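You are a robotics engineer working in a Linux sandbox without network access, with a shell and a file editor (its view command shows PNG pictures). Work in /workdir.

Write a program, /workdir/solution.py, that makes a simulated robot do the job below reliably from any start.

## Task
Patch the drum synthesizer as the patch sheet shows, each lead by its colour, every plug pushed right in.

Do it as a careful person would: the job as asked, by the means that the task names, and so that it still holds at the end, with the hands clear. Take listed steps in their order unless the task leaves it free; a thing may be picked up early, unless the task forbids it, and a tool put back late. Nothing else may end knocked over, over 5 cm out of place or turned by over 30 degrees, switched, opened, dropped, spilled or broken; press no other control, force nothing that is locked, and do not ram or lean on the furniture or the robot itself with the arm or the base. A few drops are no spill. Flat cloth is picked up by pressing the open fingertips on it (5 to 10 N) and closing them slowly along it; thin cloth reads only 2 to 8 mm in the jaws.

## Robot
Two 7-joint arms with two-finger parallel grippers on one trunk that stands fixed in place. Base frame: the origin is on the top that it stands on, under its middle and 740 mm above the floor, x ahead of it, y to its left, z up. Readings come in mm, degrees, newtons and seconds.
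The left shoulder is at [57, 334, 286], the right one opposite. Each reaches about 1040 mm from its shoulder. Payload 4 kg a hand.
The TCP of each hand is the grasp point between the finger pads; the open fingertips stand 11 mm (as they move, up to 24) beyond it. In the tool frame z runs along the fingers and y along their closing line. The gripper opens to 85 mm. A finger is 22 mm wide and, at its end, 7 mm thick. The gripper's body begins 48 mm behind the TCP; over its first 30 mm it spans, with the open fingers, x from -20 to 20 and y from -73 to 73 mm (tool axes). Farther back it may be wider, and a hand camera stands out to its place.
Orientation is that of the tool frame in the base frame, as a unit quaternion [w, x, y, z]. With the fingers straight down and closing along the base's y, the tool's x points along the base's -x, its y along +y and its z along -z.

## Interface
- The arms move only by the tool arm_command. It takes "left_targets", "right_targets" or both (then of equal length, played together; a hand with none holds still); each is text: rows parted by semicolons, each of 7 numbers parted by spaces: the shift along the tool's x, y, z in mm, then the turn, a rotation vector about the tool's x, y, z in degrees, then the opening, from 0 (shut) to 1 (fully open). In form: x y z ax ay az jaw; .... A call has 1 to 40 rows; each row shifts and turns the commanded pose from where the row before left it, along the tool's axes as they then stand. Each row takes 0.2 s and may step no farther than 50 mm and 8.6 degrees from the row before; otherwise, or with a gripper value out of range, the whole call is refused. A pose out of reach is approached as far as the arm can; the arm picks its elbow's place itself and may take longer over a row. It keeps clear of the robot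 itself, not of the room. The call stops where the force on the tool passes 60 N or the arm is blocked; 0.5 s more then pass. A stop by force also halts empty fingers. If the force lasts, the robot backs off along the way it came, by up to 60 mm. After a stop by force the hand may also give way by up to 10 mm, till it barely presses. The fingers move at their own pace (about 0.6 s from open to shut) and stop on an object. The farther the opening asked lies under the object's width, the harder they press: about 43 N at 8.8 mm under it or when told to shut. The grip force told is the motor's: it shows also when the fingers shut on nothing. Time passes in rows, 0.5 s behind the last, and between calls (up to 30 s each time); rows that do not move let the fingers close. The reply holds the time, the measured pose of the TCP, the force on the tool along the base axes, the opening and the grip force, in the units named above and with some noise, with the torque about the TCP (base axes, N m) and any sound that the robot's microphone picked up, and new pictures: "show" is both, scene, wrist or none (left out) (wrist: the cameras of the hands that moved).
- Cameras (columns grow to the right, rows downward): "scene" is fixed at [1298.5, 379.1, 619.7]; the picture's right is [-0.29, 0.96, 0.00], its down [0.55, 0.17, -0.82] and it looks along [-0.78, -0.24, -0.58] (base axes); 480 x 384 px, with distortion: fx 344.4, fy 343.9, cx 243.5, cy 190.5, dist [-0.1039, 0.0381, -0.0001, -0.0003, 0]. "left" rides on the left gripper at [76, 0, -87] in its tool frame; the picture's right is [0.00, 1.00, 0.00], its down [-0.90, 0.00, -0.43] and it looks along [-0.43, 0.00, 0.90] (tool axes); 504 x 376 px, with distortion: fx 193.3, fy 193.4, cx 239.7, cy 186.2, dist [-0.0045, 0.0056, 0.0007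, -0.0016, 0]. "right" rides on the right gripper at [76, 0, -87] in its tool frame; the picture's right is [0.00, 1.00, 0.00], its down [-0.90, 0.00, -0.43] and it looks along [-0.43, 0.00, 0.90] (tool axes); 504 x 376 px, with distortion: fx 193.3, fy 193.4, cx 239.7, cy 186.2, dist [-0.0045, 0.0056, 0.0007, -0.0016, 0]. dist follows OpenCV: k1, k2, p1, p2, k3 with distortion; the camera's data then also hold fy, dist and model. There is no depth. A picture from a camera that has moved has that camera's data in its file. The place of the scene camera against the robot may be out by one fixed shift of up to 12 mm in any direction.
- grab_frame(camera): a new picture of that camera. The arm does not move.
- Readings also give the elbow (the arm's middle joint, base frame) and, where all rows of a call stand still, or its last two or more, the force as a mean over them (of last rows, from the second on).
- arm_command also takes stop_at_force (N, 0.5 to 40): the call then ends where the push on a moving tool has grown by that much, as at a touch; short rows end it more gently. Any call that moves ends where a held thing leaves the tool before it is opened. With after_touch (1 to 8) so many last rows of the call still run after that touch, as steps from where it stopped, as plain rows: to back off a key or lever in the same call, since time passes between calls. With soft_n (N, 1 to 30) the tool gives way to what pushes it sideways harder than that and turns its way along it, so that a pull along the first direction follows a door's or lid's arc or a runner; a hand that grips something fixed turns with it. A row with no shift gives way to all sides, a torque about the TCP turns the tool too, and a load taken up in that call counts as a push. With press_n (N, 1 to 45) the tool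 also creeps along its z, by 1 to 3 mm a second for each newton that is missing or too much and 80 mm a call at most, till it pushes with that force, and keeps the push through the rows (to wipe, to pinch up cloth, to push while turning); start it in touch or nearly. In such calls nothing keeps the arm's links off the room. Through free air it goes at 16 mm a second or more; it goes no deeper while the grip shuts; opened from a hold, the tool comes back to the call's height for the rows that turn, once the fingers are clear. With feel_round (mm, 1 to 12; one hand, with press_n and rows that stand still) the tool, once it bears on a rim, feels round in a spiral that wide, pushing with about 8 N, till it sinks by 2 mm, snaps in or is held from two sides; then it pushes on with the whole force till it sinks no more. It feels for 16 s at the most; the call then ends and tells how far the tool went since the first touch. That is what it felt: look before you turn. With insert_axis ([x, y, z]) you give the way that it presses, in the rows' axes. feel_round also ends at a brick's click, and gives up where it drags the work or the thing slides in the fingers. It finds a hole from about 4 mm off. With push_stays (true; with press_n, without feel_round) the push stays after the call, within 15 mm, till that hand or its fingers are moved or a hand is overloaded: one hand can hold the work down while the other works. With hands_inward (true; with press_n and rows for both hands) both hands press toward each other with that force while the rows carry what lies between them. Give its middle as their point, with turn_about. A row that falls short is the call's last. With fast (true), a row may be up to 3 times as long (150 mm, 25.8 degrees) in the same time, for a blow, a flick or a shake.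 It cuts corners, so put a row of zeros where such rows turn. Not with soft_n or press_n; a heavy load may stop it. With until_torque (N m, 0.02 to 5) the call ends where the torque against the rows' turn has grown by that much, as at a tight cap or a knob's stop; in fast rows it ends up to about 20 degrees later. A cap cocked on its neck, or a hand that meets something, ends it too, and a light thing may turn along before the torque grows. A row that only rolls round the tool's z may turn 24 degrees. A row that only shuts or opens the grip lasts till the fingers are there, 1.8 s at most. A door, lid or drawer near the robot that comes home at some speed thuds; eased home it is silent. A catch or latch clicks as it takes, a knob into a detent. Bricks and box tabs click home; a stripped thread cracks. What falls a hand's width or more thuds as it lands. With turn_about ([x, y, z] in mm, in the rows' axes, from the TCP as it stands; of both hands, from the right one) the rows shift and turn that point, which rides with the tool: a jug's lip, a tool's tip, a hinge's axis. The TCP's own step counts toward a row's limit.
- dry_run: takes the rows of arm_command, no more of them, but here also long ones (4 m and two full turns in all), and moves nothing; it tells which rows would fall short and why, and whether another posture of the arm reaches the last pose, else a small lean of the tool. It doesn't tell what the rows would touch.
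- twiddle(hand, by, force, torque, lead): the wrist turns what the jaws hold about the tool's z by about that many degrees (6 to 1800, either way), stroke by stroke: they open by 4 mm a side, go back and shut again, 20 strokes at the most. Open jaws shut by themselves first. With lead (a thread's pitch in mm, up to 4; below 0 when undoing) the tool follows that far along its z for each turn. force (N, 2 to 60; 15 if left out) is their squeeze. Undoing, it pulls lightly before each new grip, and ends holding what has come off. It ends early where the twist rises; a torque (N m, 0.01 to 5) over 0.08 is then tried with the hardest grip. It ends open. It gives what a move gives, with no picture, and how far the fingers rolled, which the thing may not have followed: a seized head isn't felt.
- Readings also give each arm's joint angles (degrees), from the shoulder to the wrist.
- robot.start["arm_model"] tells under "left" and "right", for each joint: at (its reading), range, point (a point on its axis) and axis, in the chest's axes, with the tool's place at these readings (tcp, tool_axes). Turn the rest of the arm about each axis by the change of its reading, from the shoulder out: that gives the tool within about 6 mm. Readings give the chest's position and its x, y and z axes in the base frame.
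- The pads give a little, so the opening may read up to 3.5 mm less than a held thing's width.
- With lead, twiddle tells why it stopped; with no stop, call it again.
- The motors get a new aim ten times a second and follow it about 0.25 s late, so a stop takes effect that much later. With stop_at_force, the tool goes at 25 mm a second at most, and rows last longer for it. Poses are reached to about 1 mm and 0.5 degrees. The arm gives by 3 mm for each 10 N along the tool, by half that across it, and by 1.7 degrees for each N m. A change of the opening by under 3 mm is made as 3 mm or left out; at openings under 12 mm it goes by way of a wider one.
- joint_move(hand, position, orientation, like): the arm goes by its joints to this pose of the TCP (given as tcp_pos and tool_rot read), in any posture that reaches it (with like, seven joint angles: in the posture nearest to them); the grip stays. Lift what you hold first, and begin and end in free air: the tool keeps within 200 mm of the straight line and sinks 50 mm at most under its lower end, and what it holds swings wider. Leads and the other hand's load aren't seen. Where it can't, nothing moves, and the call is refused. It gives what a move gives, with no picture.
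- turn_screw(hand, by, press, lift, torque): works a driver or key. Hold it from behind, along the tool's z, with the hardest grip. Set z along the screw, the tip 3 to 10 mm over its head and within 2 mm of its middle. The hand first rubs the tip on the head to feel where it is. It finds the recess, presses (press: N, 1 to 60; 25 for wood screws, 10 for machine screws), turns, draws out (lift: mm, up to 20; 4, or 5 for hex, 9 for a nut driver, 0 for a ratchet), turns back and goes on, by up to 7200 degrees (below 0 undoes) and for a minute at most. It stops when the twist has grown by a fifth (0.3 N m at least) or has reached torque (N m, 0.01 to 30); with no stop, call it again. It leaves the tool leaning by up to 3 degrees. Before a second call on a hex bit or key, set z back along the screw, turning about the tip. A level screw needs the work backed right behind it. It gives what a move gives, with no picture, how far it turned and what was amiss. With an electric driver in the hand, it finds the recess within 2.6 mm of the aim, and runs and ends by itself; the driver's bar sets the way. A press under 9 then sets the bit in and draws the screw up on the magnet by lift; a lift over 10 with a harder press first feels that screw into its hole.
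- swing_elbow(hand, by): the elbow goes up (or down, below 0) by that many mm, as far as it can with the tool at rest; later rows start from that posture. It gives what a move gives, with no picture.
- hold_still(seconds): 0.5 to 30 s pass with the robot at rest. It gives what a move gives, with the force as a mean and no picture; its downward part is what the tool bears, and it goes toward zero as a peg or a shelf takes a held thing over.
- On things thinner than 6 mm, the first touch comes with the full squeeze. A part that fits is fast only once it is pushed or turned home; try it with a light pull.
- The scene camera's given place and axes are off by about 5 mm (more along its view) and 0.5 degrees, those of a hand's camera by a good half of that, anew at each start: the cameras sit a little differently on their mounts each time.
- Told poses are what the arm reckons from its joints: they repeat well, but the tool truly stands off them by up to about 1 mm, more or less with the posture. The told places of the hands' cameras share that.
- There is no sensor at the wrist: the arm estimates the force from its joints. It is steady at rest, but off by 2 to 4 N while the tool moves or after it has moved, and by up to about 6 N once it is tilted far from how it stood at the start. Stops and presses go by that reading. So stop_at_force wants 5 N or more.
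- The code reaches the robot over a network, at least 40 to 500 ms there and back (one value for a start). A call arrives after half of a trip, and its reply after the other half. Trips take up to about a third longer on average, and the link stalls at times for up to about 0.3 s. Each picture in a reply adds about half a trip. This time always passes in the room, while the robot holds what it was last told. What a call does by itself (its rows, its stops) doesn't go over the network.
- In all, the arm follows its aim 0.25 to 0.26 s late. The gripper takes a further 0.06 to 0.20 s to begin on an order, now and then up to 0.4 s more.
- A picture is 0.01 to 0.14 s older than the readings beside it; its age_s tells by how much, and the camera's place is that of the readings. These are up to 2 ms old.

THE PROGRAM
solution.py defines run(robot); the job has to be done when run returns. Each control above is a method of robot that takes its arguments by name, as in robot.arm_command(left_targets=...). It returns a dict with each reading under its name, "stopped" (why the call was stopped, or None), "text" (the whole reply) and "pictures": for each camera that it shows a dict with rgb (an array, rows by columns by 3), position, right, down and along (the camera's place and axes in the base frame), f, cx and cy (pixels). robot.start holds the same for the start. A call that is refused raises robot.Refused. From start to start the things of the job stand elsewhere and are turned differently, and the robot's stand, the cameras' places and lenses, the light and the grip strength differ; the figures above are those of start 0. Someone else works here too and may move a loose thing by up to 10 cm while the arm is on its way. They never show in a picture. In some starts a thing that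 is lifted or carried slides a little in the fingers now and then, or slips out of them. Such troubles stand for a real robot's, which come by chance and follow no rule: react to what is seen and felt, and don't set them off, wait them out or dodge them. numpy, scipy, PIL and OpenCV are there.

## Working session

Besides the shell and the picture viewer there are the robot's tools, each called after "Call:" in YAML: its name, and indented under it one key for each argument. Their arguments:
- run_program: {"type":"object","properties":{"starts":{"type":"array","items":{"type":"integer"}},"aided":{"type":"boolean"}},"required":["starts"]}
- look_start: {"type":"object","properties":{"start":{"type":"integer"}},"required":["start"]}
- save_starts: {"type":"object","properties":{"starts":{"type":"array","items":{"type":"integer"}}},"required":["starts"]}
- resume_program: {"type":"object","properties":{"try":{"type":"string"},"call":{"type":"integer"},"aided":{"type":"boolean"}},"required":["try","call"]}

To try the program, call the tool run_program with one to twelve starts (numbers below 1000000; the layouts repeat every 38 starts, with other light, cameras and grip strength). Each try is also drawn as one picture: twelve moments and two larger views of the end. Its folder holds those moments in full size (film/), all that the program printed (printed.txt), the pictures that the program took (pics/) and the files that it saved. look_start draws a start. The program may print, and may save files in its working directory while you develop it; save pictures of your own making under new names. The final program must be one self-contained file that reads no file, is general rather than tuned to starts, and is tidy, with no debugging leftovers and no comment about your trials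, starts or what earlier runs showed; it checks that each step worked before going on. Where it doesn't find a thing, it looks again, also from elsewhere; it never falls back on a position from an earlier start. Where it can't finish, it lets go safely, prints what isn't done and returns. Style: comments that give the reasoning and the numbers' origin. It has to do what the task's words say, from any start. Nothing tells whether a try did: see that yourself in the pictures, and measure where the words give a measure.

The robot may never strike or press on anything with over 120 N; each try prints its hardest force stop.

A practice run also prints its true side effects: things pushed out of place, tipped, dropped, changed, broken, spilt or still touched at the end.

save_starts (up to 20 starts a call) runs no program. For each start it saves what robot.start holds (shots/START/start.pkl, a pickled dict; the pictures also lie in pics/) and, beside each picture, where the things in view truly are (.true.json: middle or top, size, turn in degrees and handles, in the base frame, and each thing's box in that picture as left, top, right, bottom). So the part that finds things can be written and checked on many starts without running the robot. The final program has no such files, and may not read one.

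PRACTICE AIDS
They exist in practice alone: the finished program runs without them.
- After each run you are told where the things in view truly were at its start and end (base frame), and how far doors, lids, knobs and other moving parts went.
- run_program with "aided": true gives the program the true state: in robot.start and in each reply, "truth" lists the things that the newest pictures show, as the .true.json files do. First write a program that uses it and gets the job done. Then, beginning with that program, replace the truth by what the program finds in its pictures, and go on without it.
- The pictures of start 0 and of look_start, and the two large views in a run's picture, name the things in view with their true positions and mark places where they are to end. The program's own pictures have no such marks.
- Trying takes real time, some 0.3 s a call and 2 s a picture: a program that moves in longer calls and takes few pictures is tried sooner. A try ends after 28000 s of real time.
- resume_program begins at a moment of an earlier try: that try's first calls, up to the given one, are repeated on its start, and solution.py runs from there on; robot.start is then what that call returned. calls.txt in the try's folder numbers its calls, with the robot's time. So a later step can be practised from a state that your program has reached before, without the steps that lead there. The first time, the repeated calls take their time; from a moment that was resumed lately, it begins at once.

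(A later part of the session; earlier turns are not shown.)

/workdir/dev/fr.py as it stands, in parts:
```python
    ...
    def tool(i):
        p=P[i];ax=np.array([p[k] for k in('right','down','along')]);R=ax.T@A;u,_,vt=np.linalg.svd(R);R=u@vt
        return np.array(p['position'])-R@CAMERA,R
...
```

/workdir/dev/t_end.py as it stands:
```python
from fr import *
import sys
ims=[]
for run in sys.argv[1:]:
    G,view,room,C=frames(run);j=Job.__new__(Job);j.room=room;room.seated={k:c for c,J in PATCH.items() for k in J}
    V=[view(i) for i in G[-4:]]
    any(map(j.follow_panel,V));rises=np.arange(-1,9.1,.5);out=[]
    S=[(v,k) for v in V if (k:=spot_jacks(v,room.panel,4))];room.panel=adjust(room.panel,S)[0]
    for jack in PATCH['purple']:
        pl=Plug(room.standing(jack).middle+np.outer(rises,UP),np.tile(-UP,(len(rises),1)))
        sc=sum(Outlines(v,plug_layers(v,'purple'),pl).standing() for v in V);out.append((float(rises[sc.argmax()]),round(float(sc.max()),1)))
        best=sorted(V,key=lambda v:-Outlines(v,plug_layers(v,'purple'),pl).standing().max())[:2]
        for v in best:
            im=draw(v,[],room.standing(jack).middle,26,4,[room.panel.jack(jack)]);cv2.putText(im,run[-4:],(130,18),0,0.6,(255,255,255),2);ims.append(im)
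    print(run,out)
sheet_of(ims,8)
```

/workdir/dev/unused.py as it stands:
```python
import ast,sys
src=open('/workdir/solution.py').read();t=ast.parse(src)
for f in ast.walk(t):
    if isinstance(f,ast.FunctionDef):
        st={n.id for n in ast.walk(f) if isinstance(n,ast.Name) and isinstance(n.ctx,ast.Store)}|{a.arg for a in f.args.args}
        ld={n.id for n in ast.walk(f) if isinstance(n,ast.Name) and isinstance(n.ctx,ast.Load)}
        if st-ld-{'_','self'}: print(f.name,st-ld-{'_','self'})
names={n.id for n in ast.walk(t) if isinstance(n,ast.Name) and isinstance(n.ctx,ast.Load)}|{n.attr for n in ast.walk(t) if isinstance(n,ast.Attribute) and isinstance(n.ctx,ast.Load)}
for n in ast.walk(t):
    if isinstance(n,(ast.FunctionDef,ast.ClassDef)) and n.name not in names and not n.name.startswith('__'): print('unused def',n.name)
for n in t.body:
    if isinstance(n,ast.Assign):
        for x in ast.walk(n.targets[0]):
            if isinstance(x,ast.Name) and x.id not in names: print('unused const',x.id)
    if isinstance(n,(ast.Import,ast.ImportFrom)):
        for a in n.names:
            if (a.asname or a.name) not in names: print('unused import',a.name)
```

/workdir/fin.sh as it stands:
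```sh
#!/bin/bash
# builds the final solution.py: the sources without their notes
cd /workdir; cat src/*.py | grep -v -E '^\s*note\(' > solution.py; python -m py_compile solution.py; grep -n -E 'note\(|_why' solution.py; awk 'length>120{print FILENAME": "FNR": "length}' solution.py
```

```bash
cd /workdir; ./fin.sh; python dev/unused.py; mkdir -p src_044; cp src/*.py src_044/; md5sum solution.py; wc -l solution.py; grep -n -E "open\(|pickle|import " solution.py
```

```text
unused def run
e5bd6154fc85c633784d4bfbdb9af5b4  solution.py
1988 solution.py
13:import contextlib
14:import copy
15:import functools
16:import itertools
17:from collections import Counter, deque, namedtuple
19:import cv2
20:import numpy as np
21:from scipy.optimize import least_squares, minimize
22:from scipy.spatial.transform import Rotation
```

Call:
run_program:
  starts: [2012,1073,1038,1039,1040,1041,1042,1043,1044,1045,1046,1047]

```text
start 2012: the program ran to its end; ended at 1887 s after 949 calls; force stops 1, the hardest at 60 N; side effects: none; picture: runs/044_start2012/film.png
truly, at the start (base frame, mm): synth lead middle [490.0, 488.0, 5.0]; synth lead plug middle [623.0, 406.0, 7.0], turned -126.0 degrees; synth lead plug middle [591.0, 496.0, 7.0], turned -82.0 degrees; synth lead middle [438.0, 72.0, 14.0]; synth lead plug middle [536.0, -49.0, 18.0], turned 45.0 degrees; synth lead plug middle [530.0, 11.0, 18.0], turned 45.0 degrees; synth lead middle [332.0, -34.0, 14.0]; synth lead plug middle [430.0, -155.0, 18.0], turned 45.0 degrees; synth lead plug middle [424.0, -96.0, 18.0], turned 45.0 degrees; synth lead middle [386.0, 19.0, 14.0]; synth lead plug middle [483.0, -102.0, 18.0], turned 45.0 degrees; synth lead plug middle [477.0, -43.0, 18.0],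 turned 45.0 degrees; synth lead middle [587.0, 570.0, 3.0]; synth lead plug middle [698.0, 465.0, 7.0], turned 53.0 degrees; synth lead plug middle [684.0, 515.0, 7.0], turned 54.0 degrees; synth lead middle [279.0, -87.0, 14.0]
truly, at the end (base frame, mm): synth lead middle [523.0, 214.0, 94.0]; synth lead plug middle [554.0, 189.0, 65.0], turned 135.0 degrees; synth lead plug middle [515.0, 150.0, 65.0], turned -132.0 degrees; synth lead middle [675.0, 190.0, 97.0]; synth lead plug middle [594.0, 229.0, 65.0], turned -79.0 degrees; synth lead plug middle [619.0, 125.0, 65.0], turned -72.0 degrees; synth lead middle [581.0, 246.0, 95.0]; synth lead plug middle [633.0, 269.0, 65.0], turned -81.0 degrees; synth lead plug middle [587.0, 157.0, 65.0], turned -44.0 degrees; synth lead middle [605.0, 252.0, 83.0]; synth lead plug middle [626.0, 197.0, 65.0], turned -37.0 degrees; synth lead plug middle [666.0, 236.0, 65.0], turned 163.0 degrees; synth lead middle [636.0, 164.0, 180.0]; synth lead plug middle [547.0, 117.0, 65.0], turned -12.0 degrees; synth lead plug middle [691.0, 132.0, 65.0], turned -56.0 degrees; synth lead middle [647.0, 206.0, 121.0]
Setback at 1029 s: left hand out of reach, approached as far as the arm can: row 2 (row 2: joint 6 at its end (1 is at the shoulder); short by 13.0 mm and 1.0 degrees).
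Every lead is patched.

start 1073: the program ran to its end; ended at 1907 s after 966 calls; force stops 0; side effects: none; picture: runs/044_start1073/film.png
truly, at the start (base frame, mm): synth lead middle [585.0, 469.0, 3.0]; synth lead plug middle [682.0, 348.0, 7.0], turned 45.0 degrees; synth lead plug middle [677.0, 407.0, 7.0], turned 45.0 degrees; synth lead middle [453.0, 67.0, 14.0]; synth lead plug middle [546.0, -58.0, 18.0], turned 43.0 degrees; synth lead plug middle [542.0, 2.0, 18.0], turned 43.0 degrees; synth lead middle [343.0, -35.0, 14.0]; synth lead plug middle [436.0, -160.0, 18.0], turned 43.0 degrees; synth lead plug middle [432.0, -101.0, 18.0], turned 43.0 degrees; synth lead middle [398.0, 16.0, 14.0]; synth lead plug middle [491.0, -109.0, 18.0], turned 43.0 degrees; synth lead plug middle [487.0, -50.0, 18.0], turned 43.0 degrees; synth lead middle [578.0, 589.0, 3.0]; synth lead plug middle [672.0, 465.0, 7.0], turned 43.0 degrees; synth lead plug middle [668.0, 524.0, 7.0], turned 43.0 degrees; synth lead middle [288.0, -86.0, 14.0]
truly, at the end (base frame, mm): synth lead middle [486.0, 182.0, 144.0]; synth lead plug middle [573.0, 180.0, 65.0], turned -48.0 degrees; synth lead plug middle [532.0, 141.0, 65.0], turned -135.0 degrees; synth lead middle [697.0, 178.0, 89.0]; synth lead plug middle [614.0, 218.0, 65.0], turned -81.0 degrees; synth lead plug middle [636.0, 112.0, 65.0], turned -74.0 degrees; synth lead middle [602.0, 235.0, 94.0]; synth lead plug middle [655.0, 256.0, 65.0], turned -93.0 degrees; synth lead plug middle [604.0, 146.0, 65.0], turned -50.0 degrees; synth lead middle [648.0, 249.0, 96.0]; synth lead plug middle [687.0, 222.0, 65.0], turned -128.0 degrees; synth lead plug middle [646.0, 184.0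, 65.0], turned -47.0 degrees; synth lead middle [653.0, 144.0, 183.0]; synth lead plug middle [563.0, 108.0, 65.0], turned -30.0 degrees; synth lead plug middle [708.0, 116.0, 65.0], turned -52.0 degrees; synth lead middle [687.0, 217.0, 117.0]
Setback at 1618 s: the plug is not in the fingers.
Every lead is patched.

start 1038: the program ran to its end; ended at 2233 s after 994 calls; force stops 2, the hardest at 69 N; side effects: none; picture: runs/044_start1038/film.png
truly, at the start (base frame, mm): synth lead middle [541.0, 501.0, 3.0]; synth lead plug middle [661.0, 403.0, 7.0], turned 57.0 degrees; synth lead plug middle [643.0, 460.0, 7.0], turned 57.0 degrees; synth lead middle [447.0, 77.0, 14.0]; synth lead plug middle [545.0, -43.0, 18.0], turned 45.0 degrees; synth lead plug middle [539.0, 16.0, 18.0], turned 45.0 degrees; synth lead middle [341.0, -29.0, 14.0]; synth lead plug middle [439.0, -150.0, 18.0], turned 45.0 degrees; synth lead plug middle [433.0, -91.0, 18.0], turned 45.0 degrees; synth lead middle [394.0, 24.0, 14.0]; synth lead plug middle [492.0, -97.0, 18.0], turned 45.0 degrees; synth lead plug middle [486.0, -37.0, 18.0], turned 45.0 degrees; synth lead middle [659.0, 497.0, 3.0]; synth lead plug middle [779.0, 400.0, 7.0], turned 57.0 degrees; synth lead plug middle [761.0, 457.0, 7.0], turned 57.0 degrees; synth lead middle [288.0, -82.0, 14.0]
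truly, at the end (base frame, mm): synth lead middle [474.0, 195.0, 99.0]; synth lead plug middle [563.0, 195.0, 65.0], turned -30.0 degrees; synth lead plug middle [523.0, 156.0, 65.0], turned -152.0 degrees; synth lead middle [681.0, 199.0, 90.0]; synth lead plug middle [602.0, 235.0, 65.0], turned -79.0 degrees; synth lead plug middle [628.0, 130.0, 65.0], turned -74.0 degrees; synth lead middle [562.0, 220.0, 128.0]; synth lead plug middle [642.0, 275.0, 65.0], turned -20.0 degrees; synth lead plug middle [596.0, 163.0, 65.0], turned -37.0 degrees; synth lead middle [633.0, 268.0, 95.0]; synth lead plug middle [675.0, 242.0, 65.0], turned -115.0 degrees; synth lead plug middle [635.0, 203.0, 65.0], turned -39.0 degrees; synth lead middle [646.0, 201.0, 126.0]; synth lead plug middle [556.0, 123.0, 65.0], turned 5.0 degrees; synth lead plug middle [700.0, 138.0, 65.0], turned -53.0 degrees; synth lead middle [664.0, 175.0, 103.0]
Every lead is patched.

start 1039: the program ran to its end; ended at 2809 s after 1491 calls; force stops 2, the hardest at 70 N; side effects: none; picture: runs/044_start1039/film.png
truly, at the start (base frame, mm): synth lead middle [513.0, 516.0, 3.0]; synth lead plug middle [612.0, 397.0, 7.0], turned 46.0 degrees; synth lead plug middle [605.0, 456.0, 7.0], turned 46.0 degrees; synth lead middle [436.0, 44.0, 14.0]; synth lead plug middle [532.0, -77.0, 18.0], turned 45.0 degrees; synth lead plug middle [527.0, -18.0, 18.0], turned 45.0 degrees; synth lead middle [329.0, -61.0, 14.0]; synth lead plug middle [426.0, -183.0, 18.0], turned 45.0 degrees; synth lead plug middle [420.0, -124.0, 18.0], turned 45.0 degrees; synth lead middle [383.0, -9.0, 14.0]; synth lead plug middle [479.0, -130.0, 18.0], turned 45.0 degrees; synth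 lead plug middle [474.0, -71.0, 18.0], turned 45.0 degrees; synth lead middle [592.0, 527.0, 3.0]; synth lead plug middle [685.0, 402.0, 7.0], turned 43.0 degrees; synth lead plug middle [682.0, 462.0, 7.0], turned 43.0 degrees; synth lead middle [276.0, -114.0, 14.0]
truly, at the end (base frame, mm): synth lead middle [468.0, 184.0, 121.0]; synth lead plug middle [552.0, 160.0, 65.0], turned -51.0 degrees; synth lead plug middle [512.0, 121.0, 65.0], turned -86.0 degrees; synth lead middle [672.0, 147.0, 69.0]; synth lead plug middle [546.0, -20.0, 33.0], turned 1.0 degrees; synth lead plug middle [800.0, 195.0, 7.0], turned 14.0 degrees; synth lead middle [607.0, 228.0, 103.0]; synth lead plug middle [631.0, 239.0, 65.0], turned -85.0 degrees; synth lead plug middle [584.0, 127.0, 65.0], turned -58.0 degrees; synth lead middle [644.0, 233.0, 86.0]; synth lead plug middle [663.0, 206.0, 65.0], turned -108.0 degrees; synth lead plug middle [624.0, 167.0, 65.0], turned -56.0 degrees; synth lead middle [612.0, 154.0, 168.0]; synth lead plug middle [544.0, 88.0, 65.0], turned 8.0 degrees; synth lead plug middle [688.0, 101.0, 65.0], turned -45.0 degrees; synth lead middle [651.0, 196.0, 119.0]
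Setback at 298 s: the pin does not find the jack.
Setback at 1367 s: something holds the hand back.
Setback at 1408 s: something holds the hand back.
Setback at 1590 s: something holds the hand back.
Setback at 1734 s: something holds the hand back.
Setback at 2103 s: something holds the hand back.
Setback at 2156 s: something holds the hand back.
Setback at 2255 s: something holds the hand back.
Setback at 2425 s: something holds the hand back.
Setback at 2644 s: something holds the hand back.
Not done: the blue plug in module 2, jack 3 is missing; the blue plug in module 3, jack 1 is missing.

start 1040: the program ran to its end; ended at 1922 s after 974 calls; force stops 1, the hardest at 60 N; side effects: none; picture: runs/044_start1040/film.png
truly, at the start (base frame, mm): synth lead middle [468.0, 478.0, 3.0]; synth lead plug middle [610.0, 417.0, 7.0], turned 73.0 degrees; synth lead plug middle [578.0, 467.0, 7.0], turned 73.0 degrees; synth lead middle [441.0, 61.0, 14.0]; synth lead plug middle [537.0, -61.0, 18.0], turned 45.0 degrees; synth lead plug middle [532.0, -2.0, 18.0], turned 45.0 degrees; synth lead middle [334.0, -44.0, 14.0]; synth lead plug middle [430.0, -166.0, 18.0], turned 45.0 degrees; synth lead plug middle [425.0, -107.0, 18.0], turned 45.0 degrees; synth lead middle [387.0, 8.0, 14.0]; synth lead plug middle [483.0, -114.0, 18.0], turned 45.0 degrees; synth lead plug middle [478.0, -54.0, 18.0], turned 45.0 degrees; synth lead middle [557.0, 519.0, 3.0]; synth lead plug middle [697.0, 452.0, 7.0], turned 71.0 degrees; synth lead plug middle [666.0, 503.0, 7.0], turned 71.0 degrees; synth lead middle [280.0, -97.0, 14.0]
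truly, at the end (base frame, mm): synth lead middle [506.0, 119.0, 78.0]; synth lead plug middle [557.0, 177.0, 65.0], turned -48.0 degrees; synth lead plug middle [517.0, 138.0, 65.0], turned -58.0 degrees; synth lead middle [678.0, 188.0, 85.0]; synth lead plug middle [597.0, 217.0, 65.0], turned -79.0 degrees; synth lead plug middle [622.0, 112.0, 65.0], turned -70.0 degrees; synth lead middle [586.0, 233.0, 95.0]; synth lead plug middle [637.0, 256.0, 65.0], turned -81.0 degrees; synth lead plug middle [590.0, 145.0, 65.0], turned -47.0 degrees; synth lead middle [622.0, 252.0, 98.0]; synth lead plug middle [669.0, 223.0, 65.0], turned -110.0 degrees; synth lead plug middle [629.0, 184.0, 65.0], turned -40.0 degrees; synth lead middle [641.0, 167.0, 130.0]; synth lead plug middle [550.0, 105.0, 65.0], turned 161.0 degrees; synth lead plug middle [694.0, 118.0, 65.0], turned -52.0 degrees; synth lead middle [671.0, 218.0, 118.0]
Every lead is patched.

start 1041: the program ran to its end; ended at 2182 s after 1057 calls; force stops 2, the hardest at 60 N; side effects: none; picture: runs/044_start1041/film.png
truly, at the start (base frame, mm): synth lead middle [503.0, 429.0, 3.0]; synth lead plug middle [630.0, 340.0, 7.0], turned 61.0 degrees; synth lead plug middle [608.0, 396.0, 7.0], turned 61.0 degrees; synth lead middle [415.0, 31.0, 14.0]; synth lead plug middle [515.0, -88.0, 18.0], turned 46.0 degrees; synth lead plug middle [508.0, -29.0, 18.0], turned 46.0 degrees; synth lead middle [312.0, -77.0, 14.0]; synth lead plug middle [411.0, -196.0, 18.0], turned 46.0 degrees; synth lead plug middle [404.0, -137.0, 18.0], turned 46.0 degrees; synth lead middle [364.0, -23.0, 14.0]; synth lead plug middle [463.0, -142.0, 18.0], turned 46.0 degrees; synth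 lead plug middle [456.0, -83.0, 18.0], turned 46.0 degrees; synth lead middle [594.0, 488.0, 3.0]; synth lead plug middle [705.0, 380.0, 7.0], turned 52.0 degrees; synth lead plug middle [692.0, 438.0, 7.0], turned 52.0 degrees; synth lead middle [260.0, -131.0, 14.0]
truly, at the end (base frame, mm): synth lead middle [441.0, 149.0, 139.0]; synth lead plug middle [529.0, 151.0, 65.0], turned -47.0 degrees; synth lead plug middle [490.0, 110.0, 65.0], turned -157.0 degrees; synth lead middle [635.0, 169.0, 90.0]; synth lead plug middle [567.0, 192.0, 65.0], turned -80.0 degrees; synth lead plug middle [596.0, 88.0, 65.0], turned -64.0 degrees; synth lead middle [549.0, 207.0, 94.0]; synth lead plug middle [606.0, 232.0, 65.0], turned -79.0 degrees; synth lead plug middle [562.0, 120.0, 65.0], turned -43.0 degrees; synth lead middle [593.0, 228.0, 88.0]; synth lead plug middle [639.0, 201.0, 65.0], turned -110.0 degrees; synth lead plug middle [601.0, 160.0, 65.0], turned -42.0 degrees; synth lead middle [610.0, 124.0, 182.0]; synth lead plug middle [524.0, 79.0, 65.0], turned -16.0 degrees; synth lead plug middle [667.0, 97.0, 65.0], turned -42.0 degrees; synth lead middle [639.0, 195.0, 117.0]
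Every lead is patched.

start 1042: the program ran to its end; ended at 2370 s after 1214 calls; force stops 4, the hardest at 74 N; side effects: none; picture: runs/044_start1042/film.png
truly, at the start (base frame, mm): synth lead middle [544.0, 474.0, 3.0]; synth lead plug middle [668.0, 382.0, 7.0], turned 59.0 degrees; synth lead plug middle [648.0, 438.0, 7.0], turned 59.0 degrees; synth lead middle [438.0, 67.0, 14.0]; synth lead plug middle [535.0, -54.0, 18.0], turned 45.0 degrees; synth lead plug middle [529.0, 6.0, 18.0], turned 45.0 degrees; synth lead middle [332.0, -39.0, 14.0]; synth lead plug middle [429.0, -160.0, 18.0], turned 45.0 degrees; synth lead plug middle [423.0, -101.0, 18.0], turned 45.0 degrees; synth lead middle [385.0, 14.0, 14.0]; synth lead plug middle [482.0, -107.0, 18.0], turned 45.0 degrees; synth lead plug middle [476.0, -48.0, 18.0], turned 45.0 degrees; synth lead middle [655.0, 454.0, 3.0]; synth lead plug middle [790.0, 377.0, 7.0], turned 80.0 degrees; synth lead plug middle [752.0, 423.0, 7.0], turned 80.0 degrees; synth lead middle [279.0, -92.0, 14.0]
truly, at the end (base frame, mm): synth lead middle [464.0, 184.0, 135.0]; synth lead plug middle [554.0, 184.0, 65.0], turned -49.0 degrees; synth lead plug middle [514.0, 145.0, 65.0], turned -155.0 degrees; synth lead middle [664.0, 196.0, 85.0]; synth lead plug middle [593.0, 224.0, 65.0], turned -79.0 degrees; synth lead plug middle [619.0, 119.0, 65.0], turned -74.0 degrees; synth lead middle [576.0, 235.0, 90.0]; synth lead plug middle [633.0, 263.0, 65.0], turned -84.0 degrees; synth lead plug middle [587.0, 152.0, 65.0], turned -44.0 degrees; synth lead middle [623.0, 255.0, 89.0]; synth lead plug middle [666.0, 231.0, 65.0], turned -125.0 degrees; synth lead plug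 middle [626.0, 191.0, 65.0], turned -44.0 degrees; synth lead middle [650.0, 167.0, 145.0]; synth lead plug middle [547.0, 112.0, 65.0], turned 152.0 degrees; synth lead plug middle [691.0, 126.0, 65.0], turned -50.0 degrees; synth lead middle [656.0, 215.0, 105.0]
Every lead is patched.

start 1043: the program ran to its end; ended at 2541 s after 1125 calls; force stops 2, the hardest at 60 N; side effects: none; picture: runs/044_start1043/film.png
truly, at the start (base frame, mm): synth lead middle [594.0, 494.0, 3.0]; synth lead plug middle [660.0, 354.0, 7.0], turned 31.0 degrees; synth lead plug middle [668.0, 413.0, 7.0], turned 31.0 degrees; synth lead middle [424.0, 49.0, 14.0]; synth lead plug middle [516.0, -76.0, 18.0], turned 43.0 degrees; synth lead plug middle [512.0, -16.0, 18.0], turned 43.0 degrees; synth lead middle [314.0, -53.0, 14.0]; synth lead plug middle [406.0, -178.0, 18.0], turned 43.0 degrees; synth lead plug middle [403.0, -118.0, 18.0], turned 43.0 degrees; synth lead middle [369.0, -2.0, 14.0]; synth lead plug middle [461.0, -127.0, 18.0], turned 43.0 degrees; synth lead plug middle [458.0, -67.0, 18.0], turned 43.0 degrees; synth lead middle [588.0, 597.0, 3.0]; synth lead plug middle [682.0, 473.0, 7.0], turned 43.0 degrees; synth lead plug middle [678.0, 533.0, 7.0], turned 43.0 degrees; synth lead middle [259.0, -104.0, 14.0]
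truly, at the end (base frame, mm): synth lead middle [486.0, 103.0, 74.0]; synth lead plug middle [544.0, 161.0, 65.0], turned -47.0 degrees; synth lead plug middle [503.0, 123.0, 65.0], turned -71.0 degrees; synth lead middle [661.0, 160.0, 84.0]; synth lead plug middle [585.0, 199.0, 65.0], turned -89.0 degrees; synth lead plug middle [607.0, 94.0, 65.0], turned -80.0 degrees; synth lead middle [576.0, 214.0, 95.0]; synth lead plug middle [626.0, 238.0, 65.0], turned -97.0 degrees; synth lead plug middle [575.0, 128.0, 65.0], turned -53.0 degrees; synth lead middle [603.0, 225.0, 90.0]; synth lead plug middle [658.0, 204.0, 65.0], turned -136.0 degrees; synth lead plug middle [616.0, 166.0, 65.0], turned -32.0 degrees; synth lead middle [629.0, 157.0, 154.0]; synth lead plug middle [534.0, 90.0, 65.0], turned -22.0 degrees; synth lead plug middle [679.0, 98.0, 65.0], turned -56.0 degrees; synth lead middle [656.0, 198.0, 107.0]
Every lead is patched.

start 1044: the program ran to its end; ended at 1907 s after 957 calls; force stops 4, the hardest at 60 N; side effects: none; picture: runs/044_start1044/film.png
truly, at the start (base frame, mm): synth lead middle [523.0, 462.0, 3.0]; synth lead plug middle [664.0, 397.0, 7.0], turned 72.0 degrees; synth lead plug middle [632.0, 448.0, 7.0], turned 72.0 degrees; synth lead middle [449.0, 67.0, 14.0]; synth lead plug middle [550.0, -51.0, 18.0], turned 47.0 degrees; synth lead plug middle [542.0, 8.0, 18.0], turned 46.0 degrees; synth lead middle [346.0, -41.0, 14.0]; synth lead plug middle [446.0, -160.0, 18.0], turned 47.0 degrees; synth lead plug middle [439.0, -101.0, 18.0], turned 46.0 degrees; synth lead middle [398.0, 13.0, 14.0]; synth lead plug middle [498.0, -106.0, 18.0], turned 47.0 degrees; synth lead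 plug middle [491.0, -46.0, 18.0], turned 46.0 degrees; synth lead middle [663.0, 535.0, 3.0]; synth lead plug middle [767.0, 419.0, 7.0], turned 48.0 degrees; synth lead plug middle [758.0, 478.0, 7.0], turned 48.0 degrees; synth lead middle [294.0, -96.0, 14.0]
truly, at the end (base frame, mm): synth lead middle [499.0, 148.0, 84.0]; synth lead plug middle [562.0, 188.0, 65.0], turned -42.0 degrees; synth lead plug middle [523.0, 147.0, 65.0], turned -35.0 degrees; synth lead middle [679.0, 200.0, 90.0]; synth lead plug middle [600.0, 228.0, 65.0], turned -76.0 degrees; synth lead plug middle [629.0, 125.0, 65.0], turned -71.0 degrees; synth lead middle [571.0, 231.0, 95.0]; synth lead plug middle [639.0, 269.0, 65.0], turned -12.0 degrees; synth lead plug middle [595.0, 156.0, 65.0], turned -47.0 degrees; synth lead middle [634.0, 261.0, 94.0]; synth lead plug middle [672.0, 237.0, 65.0], turned -130.0 degrees; synth lead plug middle [634.0, 197.0, 65.0], turned -41.0 degrees; synth lead middle [644.0, 161.0, 181.0]; synth lead plug middle [557.0, 115.0, 65.0], turned -12.0 degrees; synth lead plug middle [701.0, 133.0, 65.0], turned -55.0 degrees; synth lead middle [678.0, 234.0, 119.0]
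Setback at 731 s: left hand out of reach, approached as far as the arm can: row 2 (row 2: joint 6 at its end (1 is at the shoulder); short by 3.0 mm and 0.0 degrees).
Every lead is patched.

start 1045: the program ran to its end; ended at 1923 s after 978 calls; force stops 2, the hardest at 60 N; side effects: none; picture: runs/044_start1045/film.png
truly, at the start (base frame, mm): synth lead middle [258.0, 543.0, 3.0]; synth lead plug middle [408.0, 504.0, 7.0], turned 81.0 degrees; synth lead plug middle [369.0, 548.0, 7.0], turned 81.0 degrees; synth lead middle [462.0, 132.0, 14.0]; synth lead plug middle [616.0, 117.0, 18.0], turned 91.0 degrees; synth lead plug middle [570.0, 154.0, 18.0], turned 91.0 degrees; synth lead middle [463.0, -18.0, 14.0]; synth lead plug middle [618.0, -33.0, 18.0], turned 91.0 degrees; synth lead plug middle [572.0, 4.0, 18.0], turned 91.0 degrees; synth lead middle [463.0, 57.0, 14.0]; synth lead plug middle [617.0, 42.0, 18.0], turned 91.0 degrees; synth lead plug middle [571.0, 79.0, 18.0], turned 91.0 degrees; synth lead middle [259.0, 629.0, 3.0]; synth lead plug middle [414.0, 624.0, 7.0], turned 95.0 degrees; synth lead plug middle [365.0, 658.0, 7.0], turned 95.0 degrees; synth lead middle [464.0, -93.0, 14.0]
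truly, at the end (base frame, mm): synth lead middle [397.0, 247.0, 114.0]; synth lead plug middle [459.0, 296.0, 65.0], turned -20.0 degrees; synth lead plug middle [459.0, 240.0, 65.0], turned 122.0 degrees; synth lead middle [481.0, 300.0, 91.0]; synth lead plug middle [458.0, 352.0, 65.0], turned -179.0 degrees; synth lead plug middle [551.0, 297.0, 65.0], turned -30.0 degrees; synth lead middle [447.0, 364.0, 106.0]; synth lead plug middle [458.0, 408.0, 65.0], turned -77.0 degrees; synth lead plug middle [505.0, 297.0, 65.0], turned -23.0 degrees; synth lead middle [443.0, 370.0, 96.0]; synth lead plug middle [503.0, 408.0, 65.0], turned 175.0 degrees; synth lead plug middle [504.0, 352.0, 65.0], turned -11.0 degrees; synth lead middle [521.0, 284.0, 110.0]; synth lead plug middle [506.0, 240.0, 65.0], turned 20.0 degrees; synth lead plug middle [596.0, 353.0, 65.0], turned -3.0 degrees; synth lead middle [516.0, 415.0, 99.0]
Setback at 1621 s: the plug is not in the fingers.
Every lead is patched.

start 1046: the program ran to its end; ended at 2300 s after 1127 calls; force stops 1, the hardest at 60 N; side effects: none; picture: runs/044_start1046/film.png
truly, at the start (base frame, mm): synth lead middle [579.0, 522.0, 3.0]; synth lead plug middle [626.0, 374.0, 7.0], turned 24.0 degrees; synth lead plug middle [642.0, 431.0, 7.0], turned 24.0 degrees; synth lead middle [421.0, 40.0, 14.0]; synth lead plug middle [512.0, -85.0, 18.0], turned 42.0 degrees; synth lead plug middle [509.0, -26.0, 18.0], turned 42.0 degrees; synth lead middle [309.0, -60.0, 14.0]; synth lead plug middle [401.0, -186.0, 18.0], turned 42.0 degrees; synth lead plug middle [398.0, -127.0, 18.0], turned 42.0 degrees; synth lead middle [365.0, -10.0, 14.0]; synth lead plug middle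 [456.0, -136.0, 18.0], turned 42.0 degrees; synth lead plug middle [453.0, -76.0, 18.0], turned 42.0 degrees; synth lead middle [649.0, 452.0, 7.0]; synth lead plug middle [789.0, 395.0, 7.0], turned 68.0 degrees; synth lead plug middle [761.0, 447.0, 7.0], turned 68.0 degrees; synth lead middle [254.0, -111.0, 14.0]
truly, at the end (base frame, mm): synth lead middle [503.0, 165.0, 106.0]; synth lead plug middle [542.0, 152.0, 65.0], turned -56.0 degrees; synth lead plug middle [500.0, 114.0, 65.0], turned -145.0 degrees; synth lead middle [667.0, 154.0, 102.0]; synth lead plug middle [583.0, 189.0, 65.0], turned -84.0 degrees; synth lead plug middle [604.0, 84.0, 65.0], turned -79.0 degrees; synth lead middle [580.0, 203.0, 97.0]; synth lead plug middle [625.0, 227.0, 65.0], turned -112.0 degrees; synth lead plug middle [573.0, 118.0, 65.0], turned -56.0 degrees; synth lead middle [611.0, 224.0, 95.0]; synth lead plug middle [656.0, 193.0, 65.0], turned -93.0 degrees; synth lead plug middle [614.0, 156.0, 65.0], turned -43.0 degrees; synth lead middle [563.0, 131.0, 130.0]; synth lead plug middle [676.0, 87.0, 65.0], turned 40.0 degrees; synth lead plug middle [531.0, 80.0, 65.0], turned -163.0 degrees; synth lead middle [667.0, 188.0, 113.0]
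Setback at 1697 s: there is no room for the hand.
Every lead is patched.

start 1047: the program ran to its end; ended at 2447 s after 1237 calls; force stops 3, the hardest at 77 N; side effects: none; picture: runs/044_start1047/film.png
truly, at the start (base frame, mm): synth lead middle [528.0, 536.0, 3.0]; synth lead plug middle [598.0, 398.0, 7.0], turned 33.0 degrees; synth lead plug middle [605.0, 457.0, 7.0], turned 33.0 degrees; synth lead middle [432.0, 43.0, 14.0]; synth lead plug middle [530.0, -77.0, 18.0], turned 45.0 degrees; synth lead plug middle [524.0, -18.0, 18.0], turned 45.0 degrees; synth lead middle [327.0, -63.0, 14.0]; synth lead plug middle [424.0, -184.0, 18.0], turned 45.0 degrees; synth lead plug middle [418.0, -125.0, 18.0], turned 45.0 degrees; synth lead middle [380.0, -10.0, 14.0]; synth lead plug middle [477.0, -131.0, 18.0], turned 45.0 degrees; synth lead plug middle [471.0, -72.0, 18.0], turned 45.0 degrees; synth lead middle [673.0, 530.0, 3.0]; synth lead plug middle [710.0, 380.0, 7.0], turned 20.0 degrees; synth lead plug middle [730.0, 436.0, 7.0], turned 20.0 degrees; synth lead middle [274.0, -117.0, 14.0]
truly, at the end (base frame, mm): synth lead middle [461.0, 167.0, 137.0]; synth lead plug middle [547.0, 161.0, 65.0], turned -50.0 degrees; synth lead plug middle [508.0, 121.0, 65.0], turned -103.0 degrees; synth lead middle [664.0, 172.0, 87.0]; synth lead plug middle [587.0, 200.0, 65.0], turned -77.0 degrees; synth lead plug middle [613.0, 96.0, 65.0], turned -75.0 degrees; synth lead middle [579.0, 217.0, 94.0]; synth lead plug middle [626.0, 240.0, 65.0], turned -72.0 degrees; synth lead plug middle [580.0, 128.0, 65.0], turned -55.0 degrees; synth lead middle [621.0, 232.0, 96.0]; synth lead plug middle [659.0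, 208.0, 65.0], turned -130.0 degrees; synth lead plug middle [619.0, 168.0, 65.0], turned -39.0 degrees; synth lead middle [631.0, 118.0, 186.0]; synth lead plug middle [540.0, 88.0, 65.0], turned 34.0 degrees; synth lead plug middle [685.0, 103.0, 65.0], turned -56.0 degrees; synth lead middle [664.0, 206.0, 114.0]
Setback at 1842 s: the plug is not in the fingers.
Setback at 2072 s: the plug is not in the fingers.
Setback at 2141 s: the plug is no longer where it was.
Every lead is patched.
```

```bash
cd /workdir; md5sum solution.py; cd dev; python t_end.py $(cd ../runs; ls -d 044_* | grep -v 1039) | tail -14
```

```text
e5bd6154fc85c633784d4bfbdb9af5b4  solution.pyTraceback (most recent call last):
  File "/workdir/dev/t_end.py", line 5, in <module>
    G,view,room,C=frames(run);j=Job.__new__(Job);j.room=room;room.seated={k:c for c,J in PATCH.items() for k in J}
                  ~~~~~~^^^^^
  File "/workdir/dev/fr.py", line 21, in frames
    S=[(v,j) for v in V if len(j:=spot_jacks(v,panel,reach))>=4];panel,mount,miss=adjust(panel,S,MOUNT_ERROR)
                                  ~~~~~~~~~~^^^^^^^^^^^^^^^
  File "/tmp/lib_sol.py", line 558, in spot_jacks
    centre = panel.jack(jack)
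             ^^^^^^^^^^
AttributeError: 'NoneType' object has no attribute 'jack'
```

```bash
cd /workdir/dev; cat fr.py t_end.py; ls ../runs/044_start1038/pics | head -24 | tr '\n' ' '
```

```text
"""views of a run of the final build, from its pics"""
from off import *
import os
def frames(run):
    d='/workdir/runs/'+run
    F=[f for i,f in sorted((int(os.path.basename(f).split('_')[0]),f) for f in glob.glob(d+'/pics/*.png')) if i]
    G=[int(l.split()[0]) for l in open(d+'/calls.txt') if 'grab' in l]
    def pic(f):
        p=json.load(open(f[:-3]+'json'));p['rgb']=cv2.imread(f)[:,:,::-1].copy();return p
    s=pic(d+'/pics/000_left.png');ax=np.array([s[k] for k in('right','down','along')]);R0=np.diag([-1.,1,-1]);A=ax@R0
    P={i:pic(f) for i,f in zip(G,F)}
    def tool(i):
        p=P[i];ax=np.array([p[k] for k in('right','down','along')]);R=ax.T@A;u,_,vt=np.linalg.svd(R);R=u@vt
        return np.array(p['position'])-R@CAMERA,R
    def view(i,w=85,cal=None):
        v=View('left',P[i],*(cal or C));p,R=tool(i);v.hide([p+x@R.T for x in hand_parts(w)[:-1]]);v.p,v.R,v.call=p,R,i;return v
    C=(np.ones(3,np.float32),np.zeros(6))
    V=[view(i) for i in G[:3]]
    _,panel=search_panel(V[0],V[0].position,200,np.arange(30,60),2)
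    for reach in (8,3.5):
        S=[(v,j) for v in V if len(j:=spot_jacks(v,panel,reach))>=4];panel,mount,miss=adjust(panel,S,MOUNT_ERROR)
    C=(white_balance(V,panel),mount);room=Room(panel);room.sheet=search_sheet(view(G[3]),panel)[1]
    return G,view,room,C
PATCH={'red': [(0, 0), (1, 0)], 'white': [(0, 1), (2, 3)], 'yellow': [(1, 1), (3, 0)], 'blue': [(1, 2), (2, 0)], 'green': [(2, 1), (3, 1)], 'purple': [(2, 2), (3, 3)]}
def draw(v,plugs,centre,half,sc=6,marks=()):
    c=v.project(centre);M=np.array([[sc,0,(half-c[0])*sc],[0,sc,(half-c[1])*sc]])
    im=cv2.warpAffine(np.clip(v.rgb[:,:,::-1]*0.9,0,255).astype(np.uint8),M,(2*half*sc,)*2,flags=cv2.INTER_CUBIC)
    f=lambda p:tuple(int(x) for x in (v.project(p)-c+half)*sc)
    for pl,col in plugs:
        side=unit(np.cross(pl.axis,pl.middle-v.position))
        for a,b,r in((-14,14,7),(14,44,3.1),(-24,-14,4.4)):
            for s in(1,-1): cv2.line(im,f(pl.middle+a*pl.axis+s*r*side),f(pl.middle+b*pl.axis+s*r*side),col,1)
        cv2.circle(im,f(pl.tip),2,col,-1)
    for m in marks: cv2.drawMarker(im,f(m),(255,0,255),cv2.MARKER_CROSS,10,1)
    cv2.putText(im,str(v.call),(5,18),0,0.6,(0,255,255),2);return im
def sheet_of(ims,cols):
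    while len(ims)%cols: ims.append(ims[0]*0)
    cv2.imwrite('/workdir/v/a.png',np.vstack([np.hstack(ims[i:i+cols]) for i in range(0,len(ims),cols)]))
from fr import *
import sys
ims=[]
for run in sys.argv[1:]:
    G,view,room,C=frames(run);j=Job.__new__(Job);j.room=room;room.seated={k:c for c,J in PATCH.items() for k in J}
    V=[view(i) for i in G[-4:]]
    any(map(j.follow_panel,V));rises=np.arange(-1,9.1,.5);out=[]
    S=[(v,k) for v in V if (k:=spot_jacks(v,room.panel,4))];room.panel=adjust(room.panel,S)[0]
    for jack in PATCH['purple']:
        pl=Plug(room.standing(jack).middle+np.outer(rises,UP),np.tile(-UP,(len(rises),1)))
        sc=sum(Outlines(v,plug_layers(v,'purple'),pl).standing() for v in V);out.append((float(rises[sc.argmax()]),round(float(sc.max()),1)))
        best=sorted(V,key=lambda v:-Outlines(v,plug_layers(v,'purple'),pl).standing().max())[:2]
        for v in best:
            im=draw(v,[],room.standing(jack).middle,26,4,[room.panel.jack(jack)]);cv2.putText(im,run[-4:],(130,18),0,0.6,(255,255,255),2);ims.append(im)
    print(run,out)
sheet_of(ims,8)
000_left.json 000_left.png 000_right.json 000_right.png 000_scene.json 000_scene.png 003_scene.json 003_scene.png 004_left.json 004_left.png 005_right.json 005_right.png 017_left.json 017_left.png 023_left.json 023_left.png 031_left.json 031_left.png 041_left.json 041_left.png 053_left.json 053_left.png 064_left.json 064_left.png 
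```

```bash
cd /workdir/dev; python - <<'E'
s=open('fr.py').read()
s=s.replace("    def tool(i):","    G=[i for i in G if i>6]\n    def tool(i):").replace("np.arange(30,60),2)","np.arange(30,100),2)")
open('fr.py','w').write(s)
E
python t_end.py $(cd ../runs; ls -d 044_* | grep -v 1039) | tail -14
```

```text
044_start1038 [(-0.5, 2.8), (0.0, 3.4)]
044_start1040 [(0.0, 3.7), (-0.5, 4.6)]
044_start1041 [(0.0, 3.4), (-0.5, 4.0)]
044_start1042 [(0.0, 3.4), (-0.5, 4.0)]
044_start1043 [(2.0, 3.0), (0.5, 3.6)]
044_start1044 [(1.5, 3.4), (0.0, 3.6)]
044_start1045 [(-0.5, 2.9), (0.0, 3.4)]
044_start1046 [(-0.5, 3.1), (0.0, 3.8)]
044_start1047 [(0.5, 3.6), (0.0, 3.6)]
044_start1073 [(1.0, 2.9), (-0.5, 3.3)]
044_start2012 [(1.5, 2.7), (0.0, 3.2)]
```

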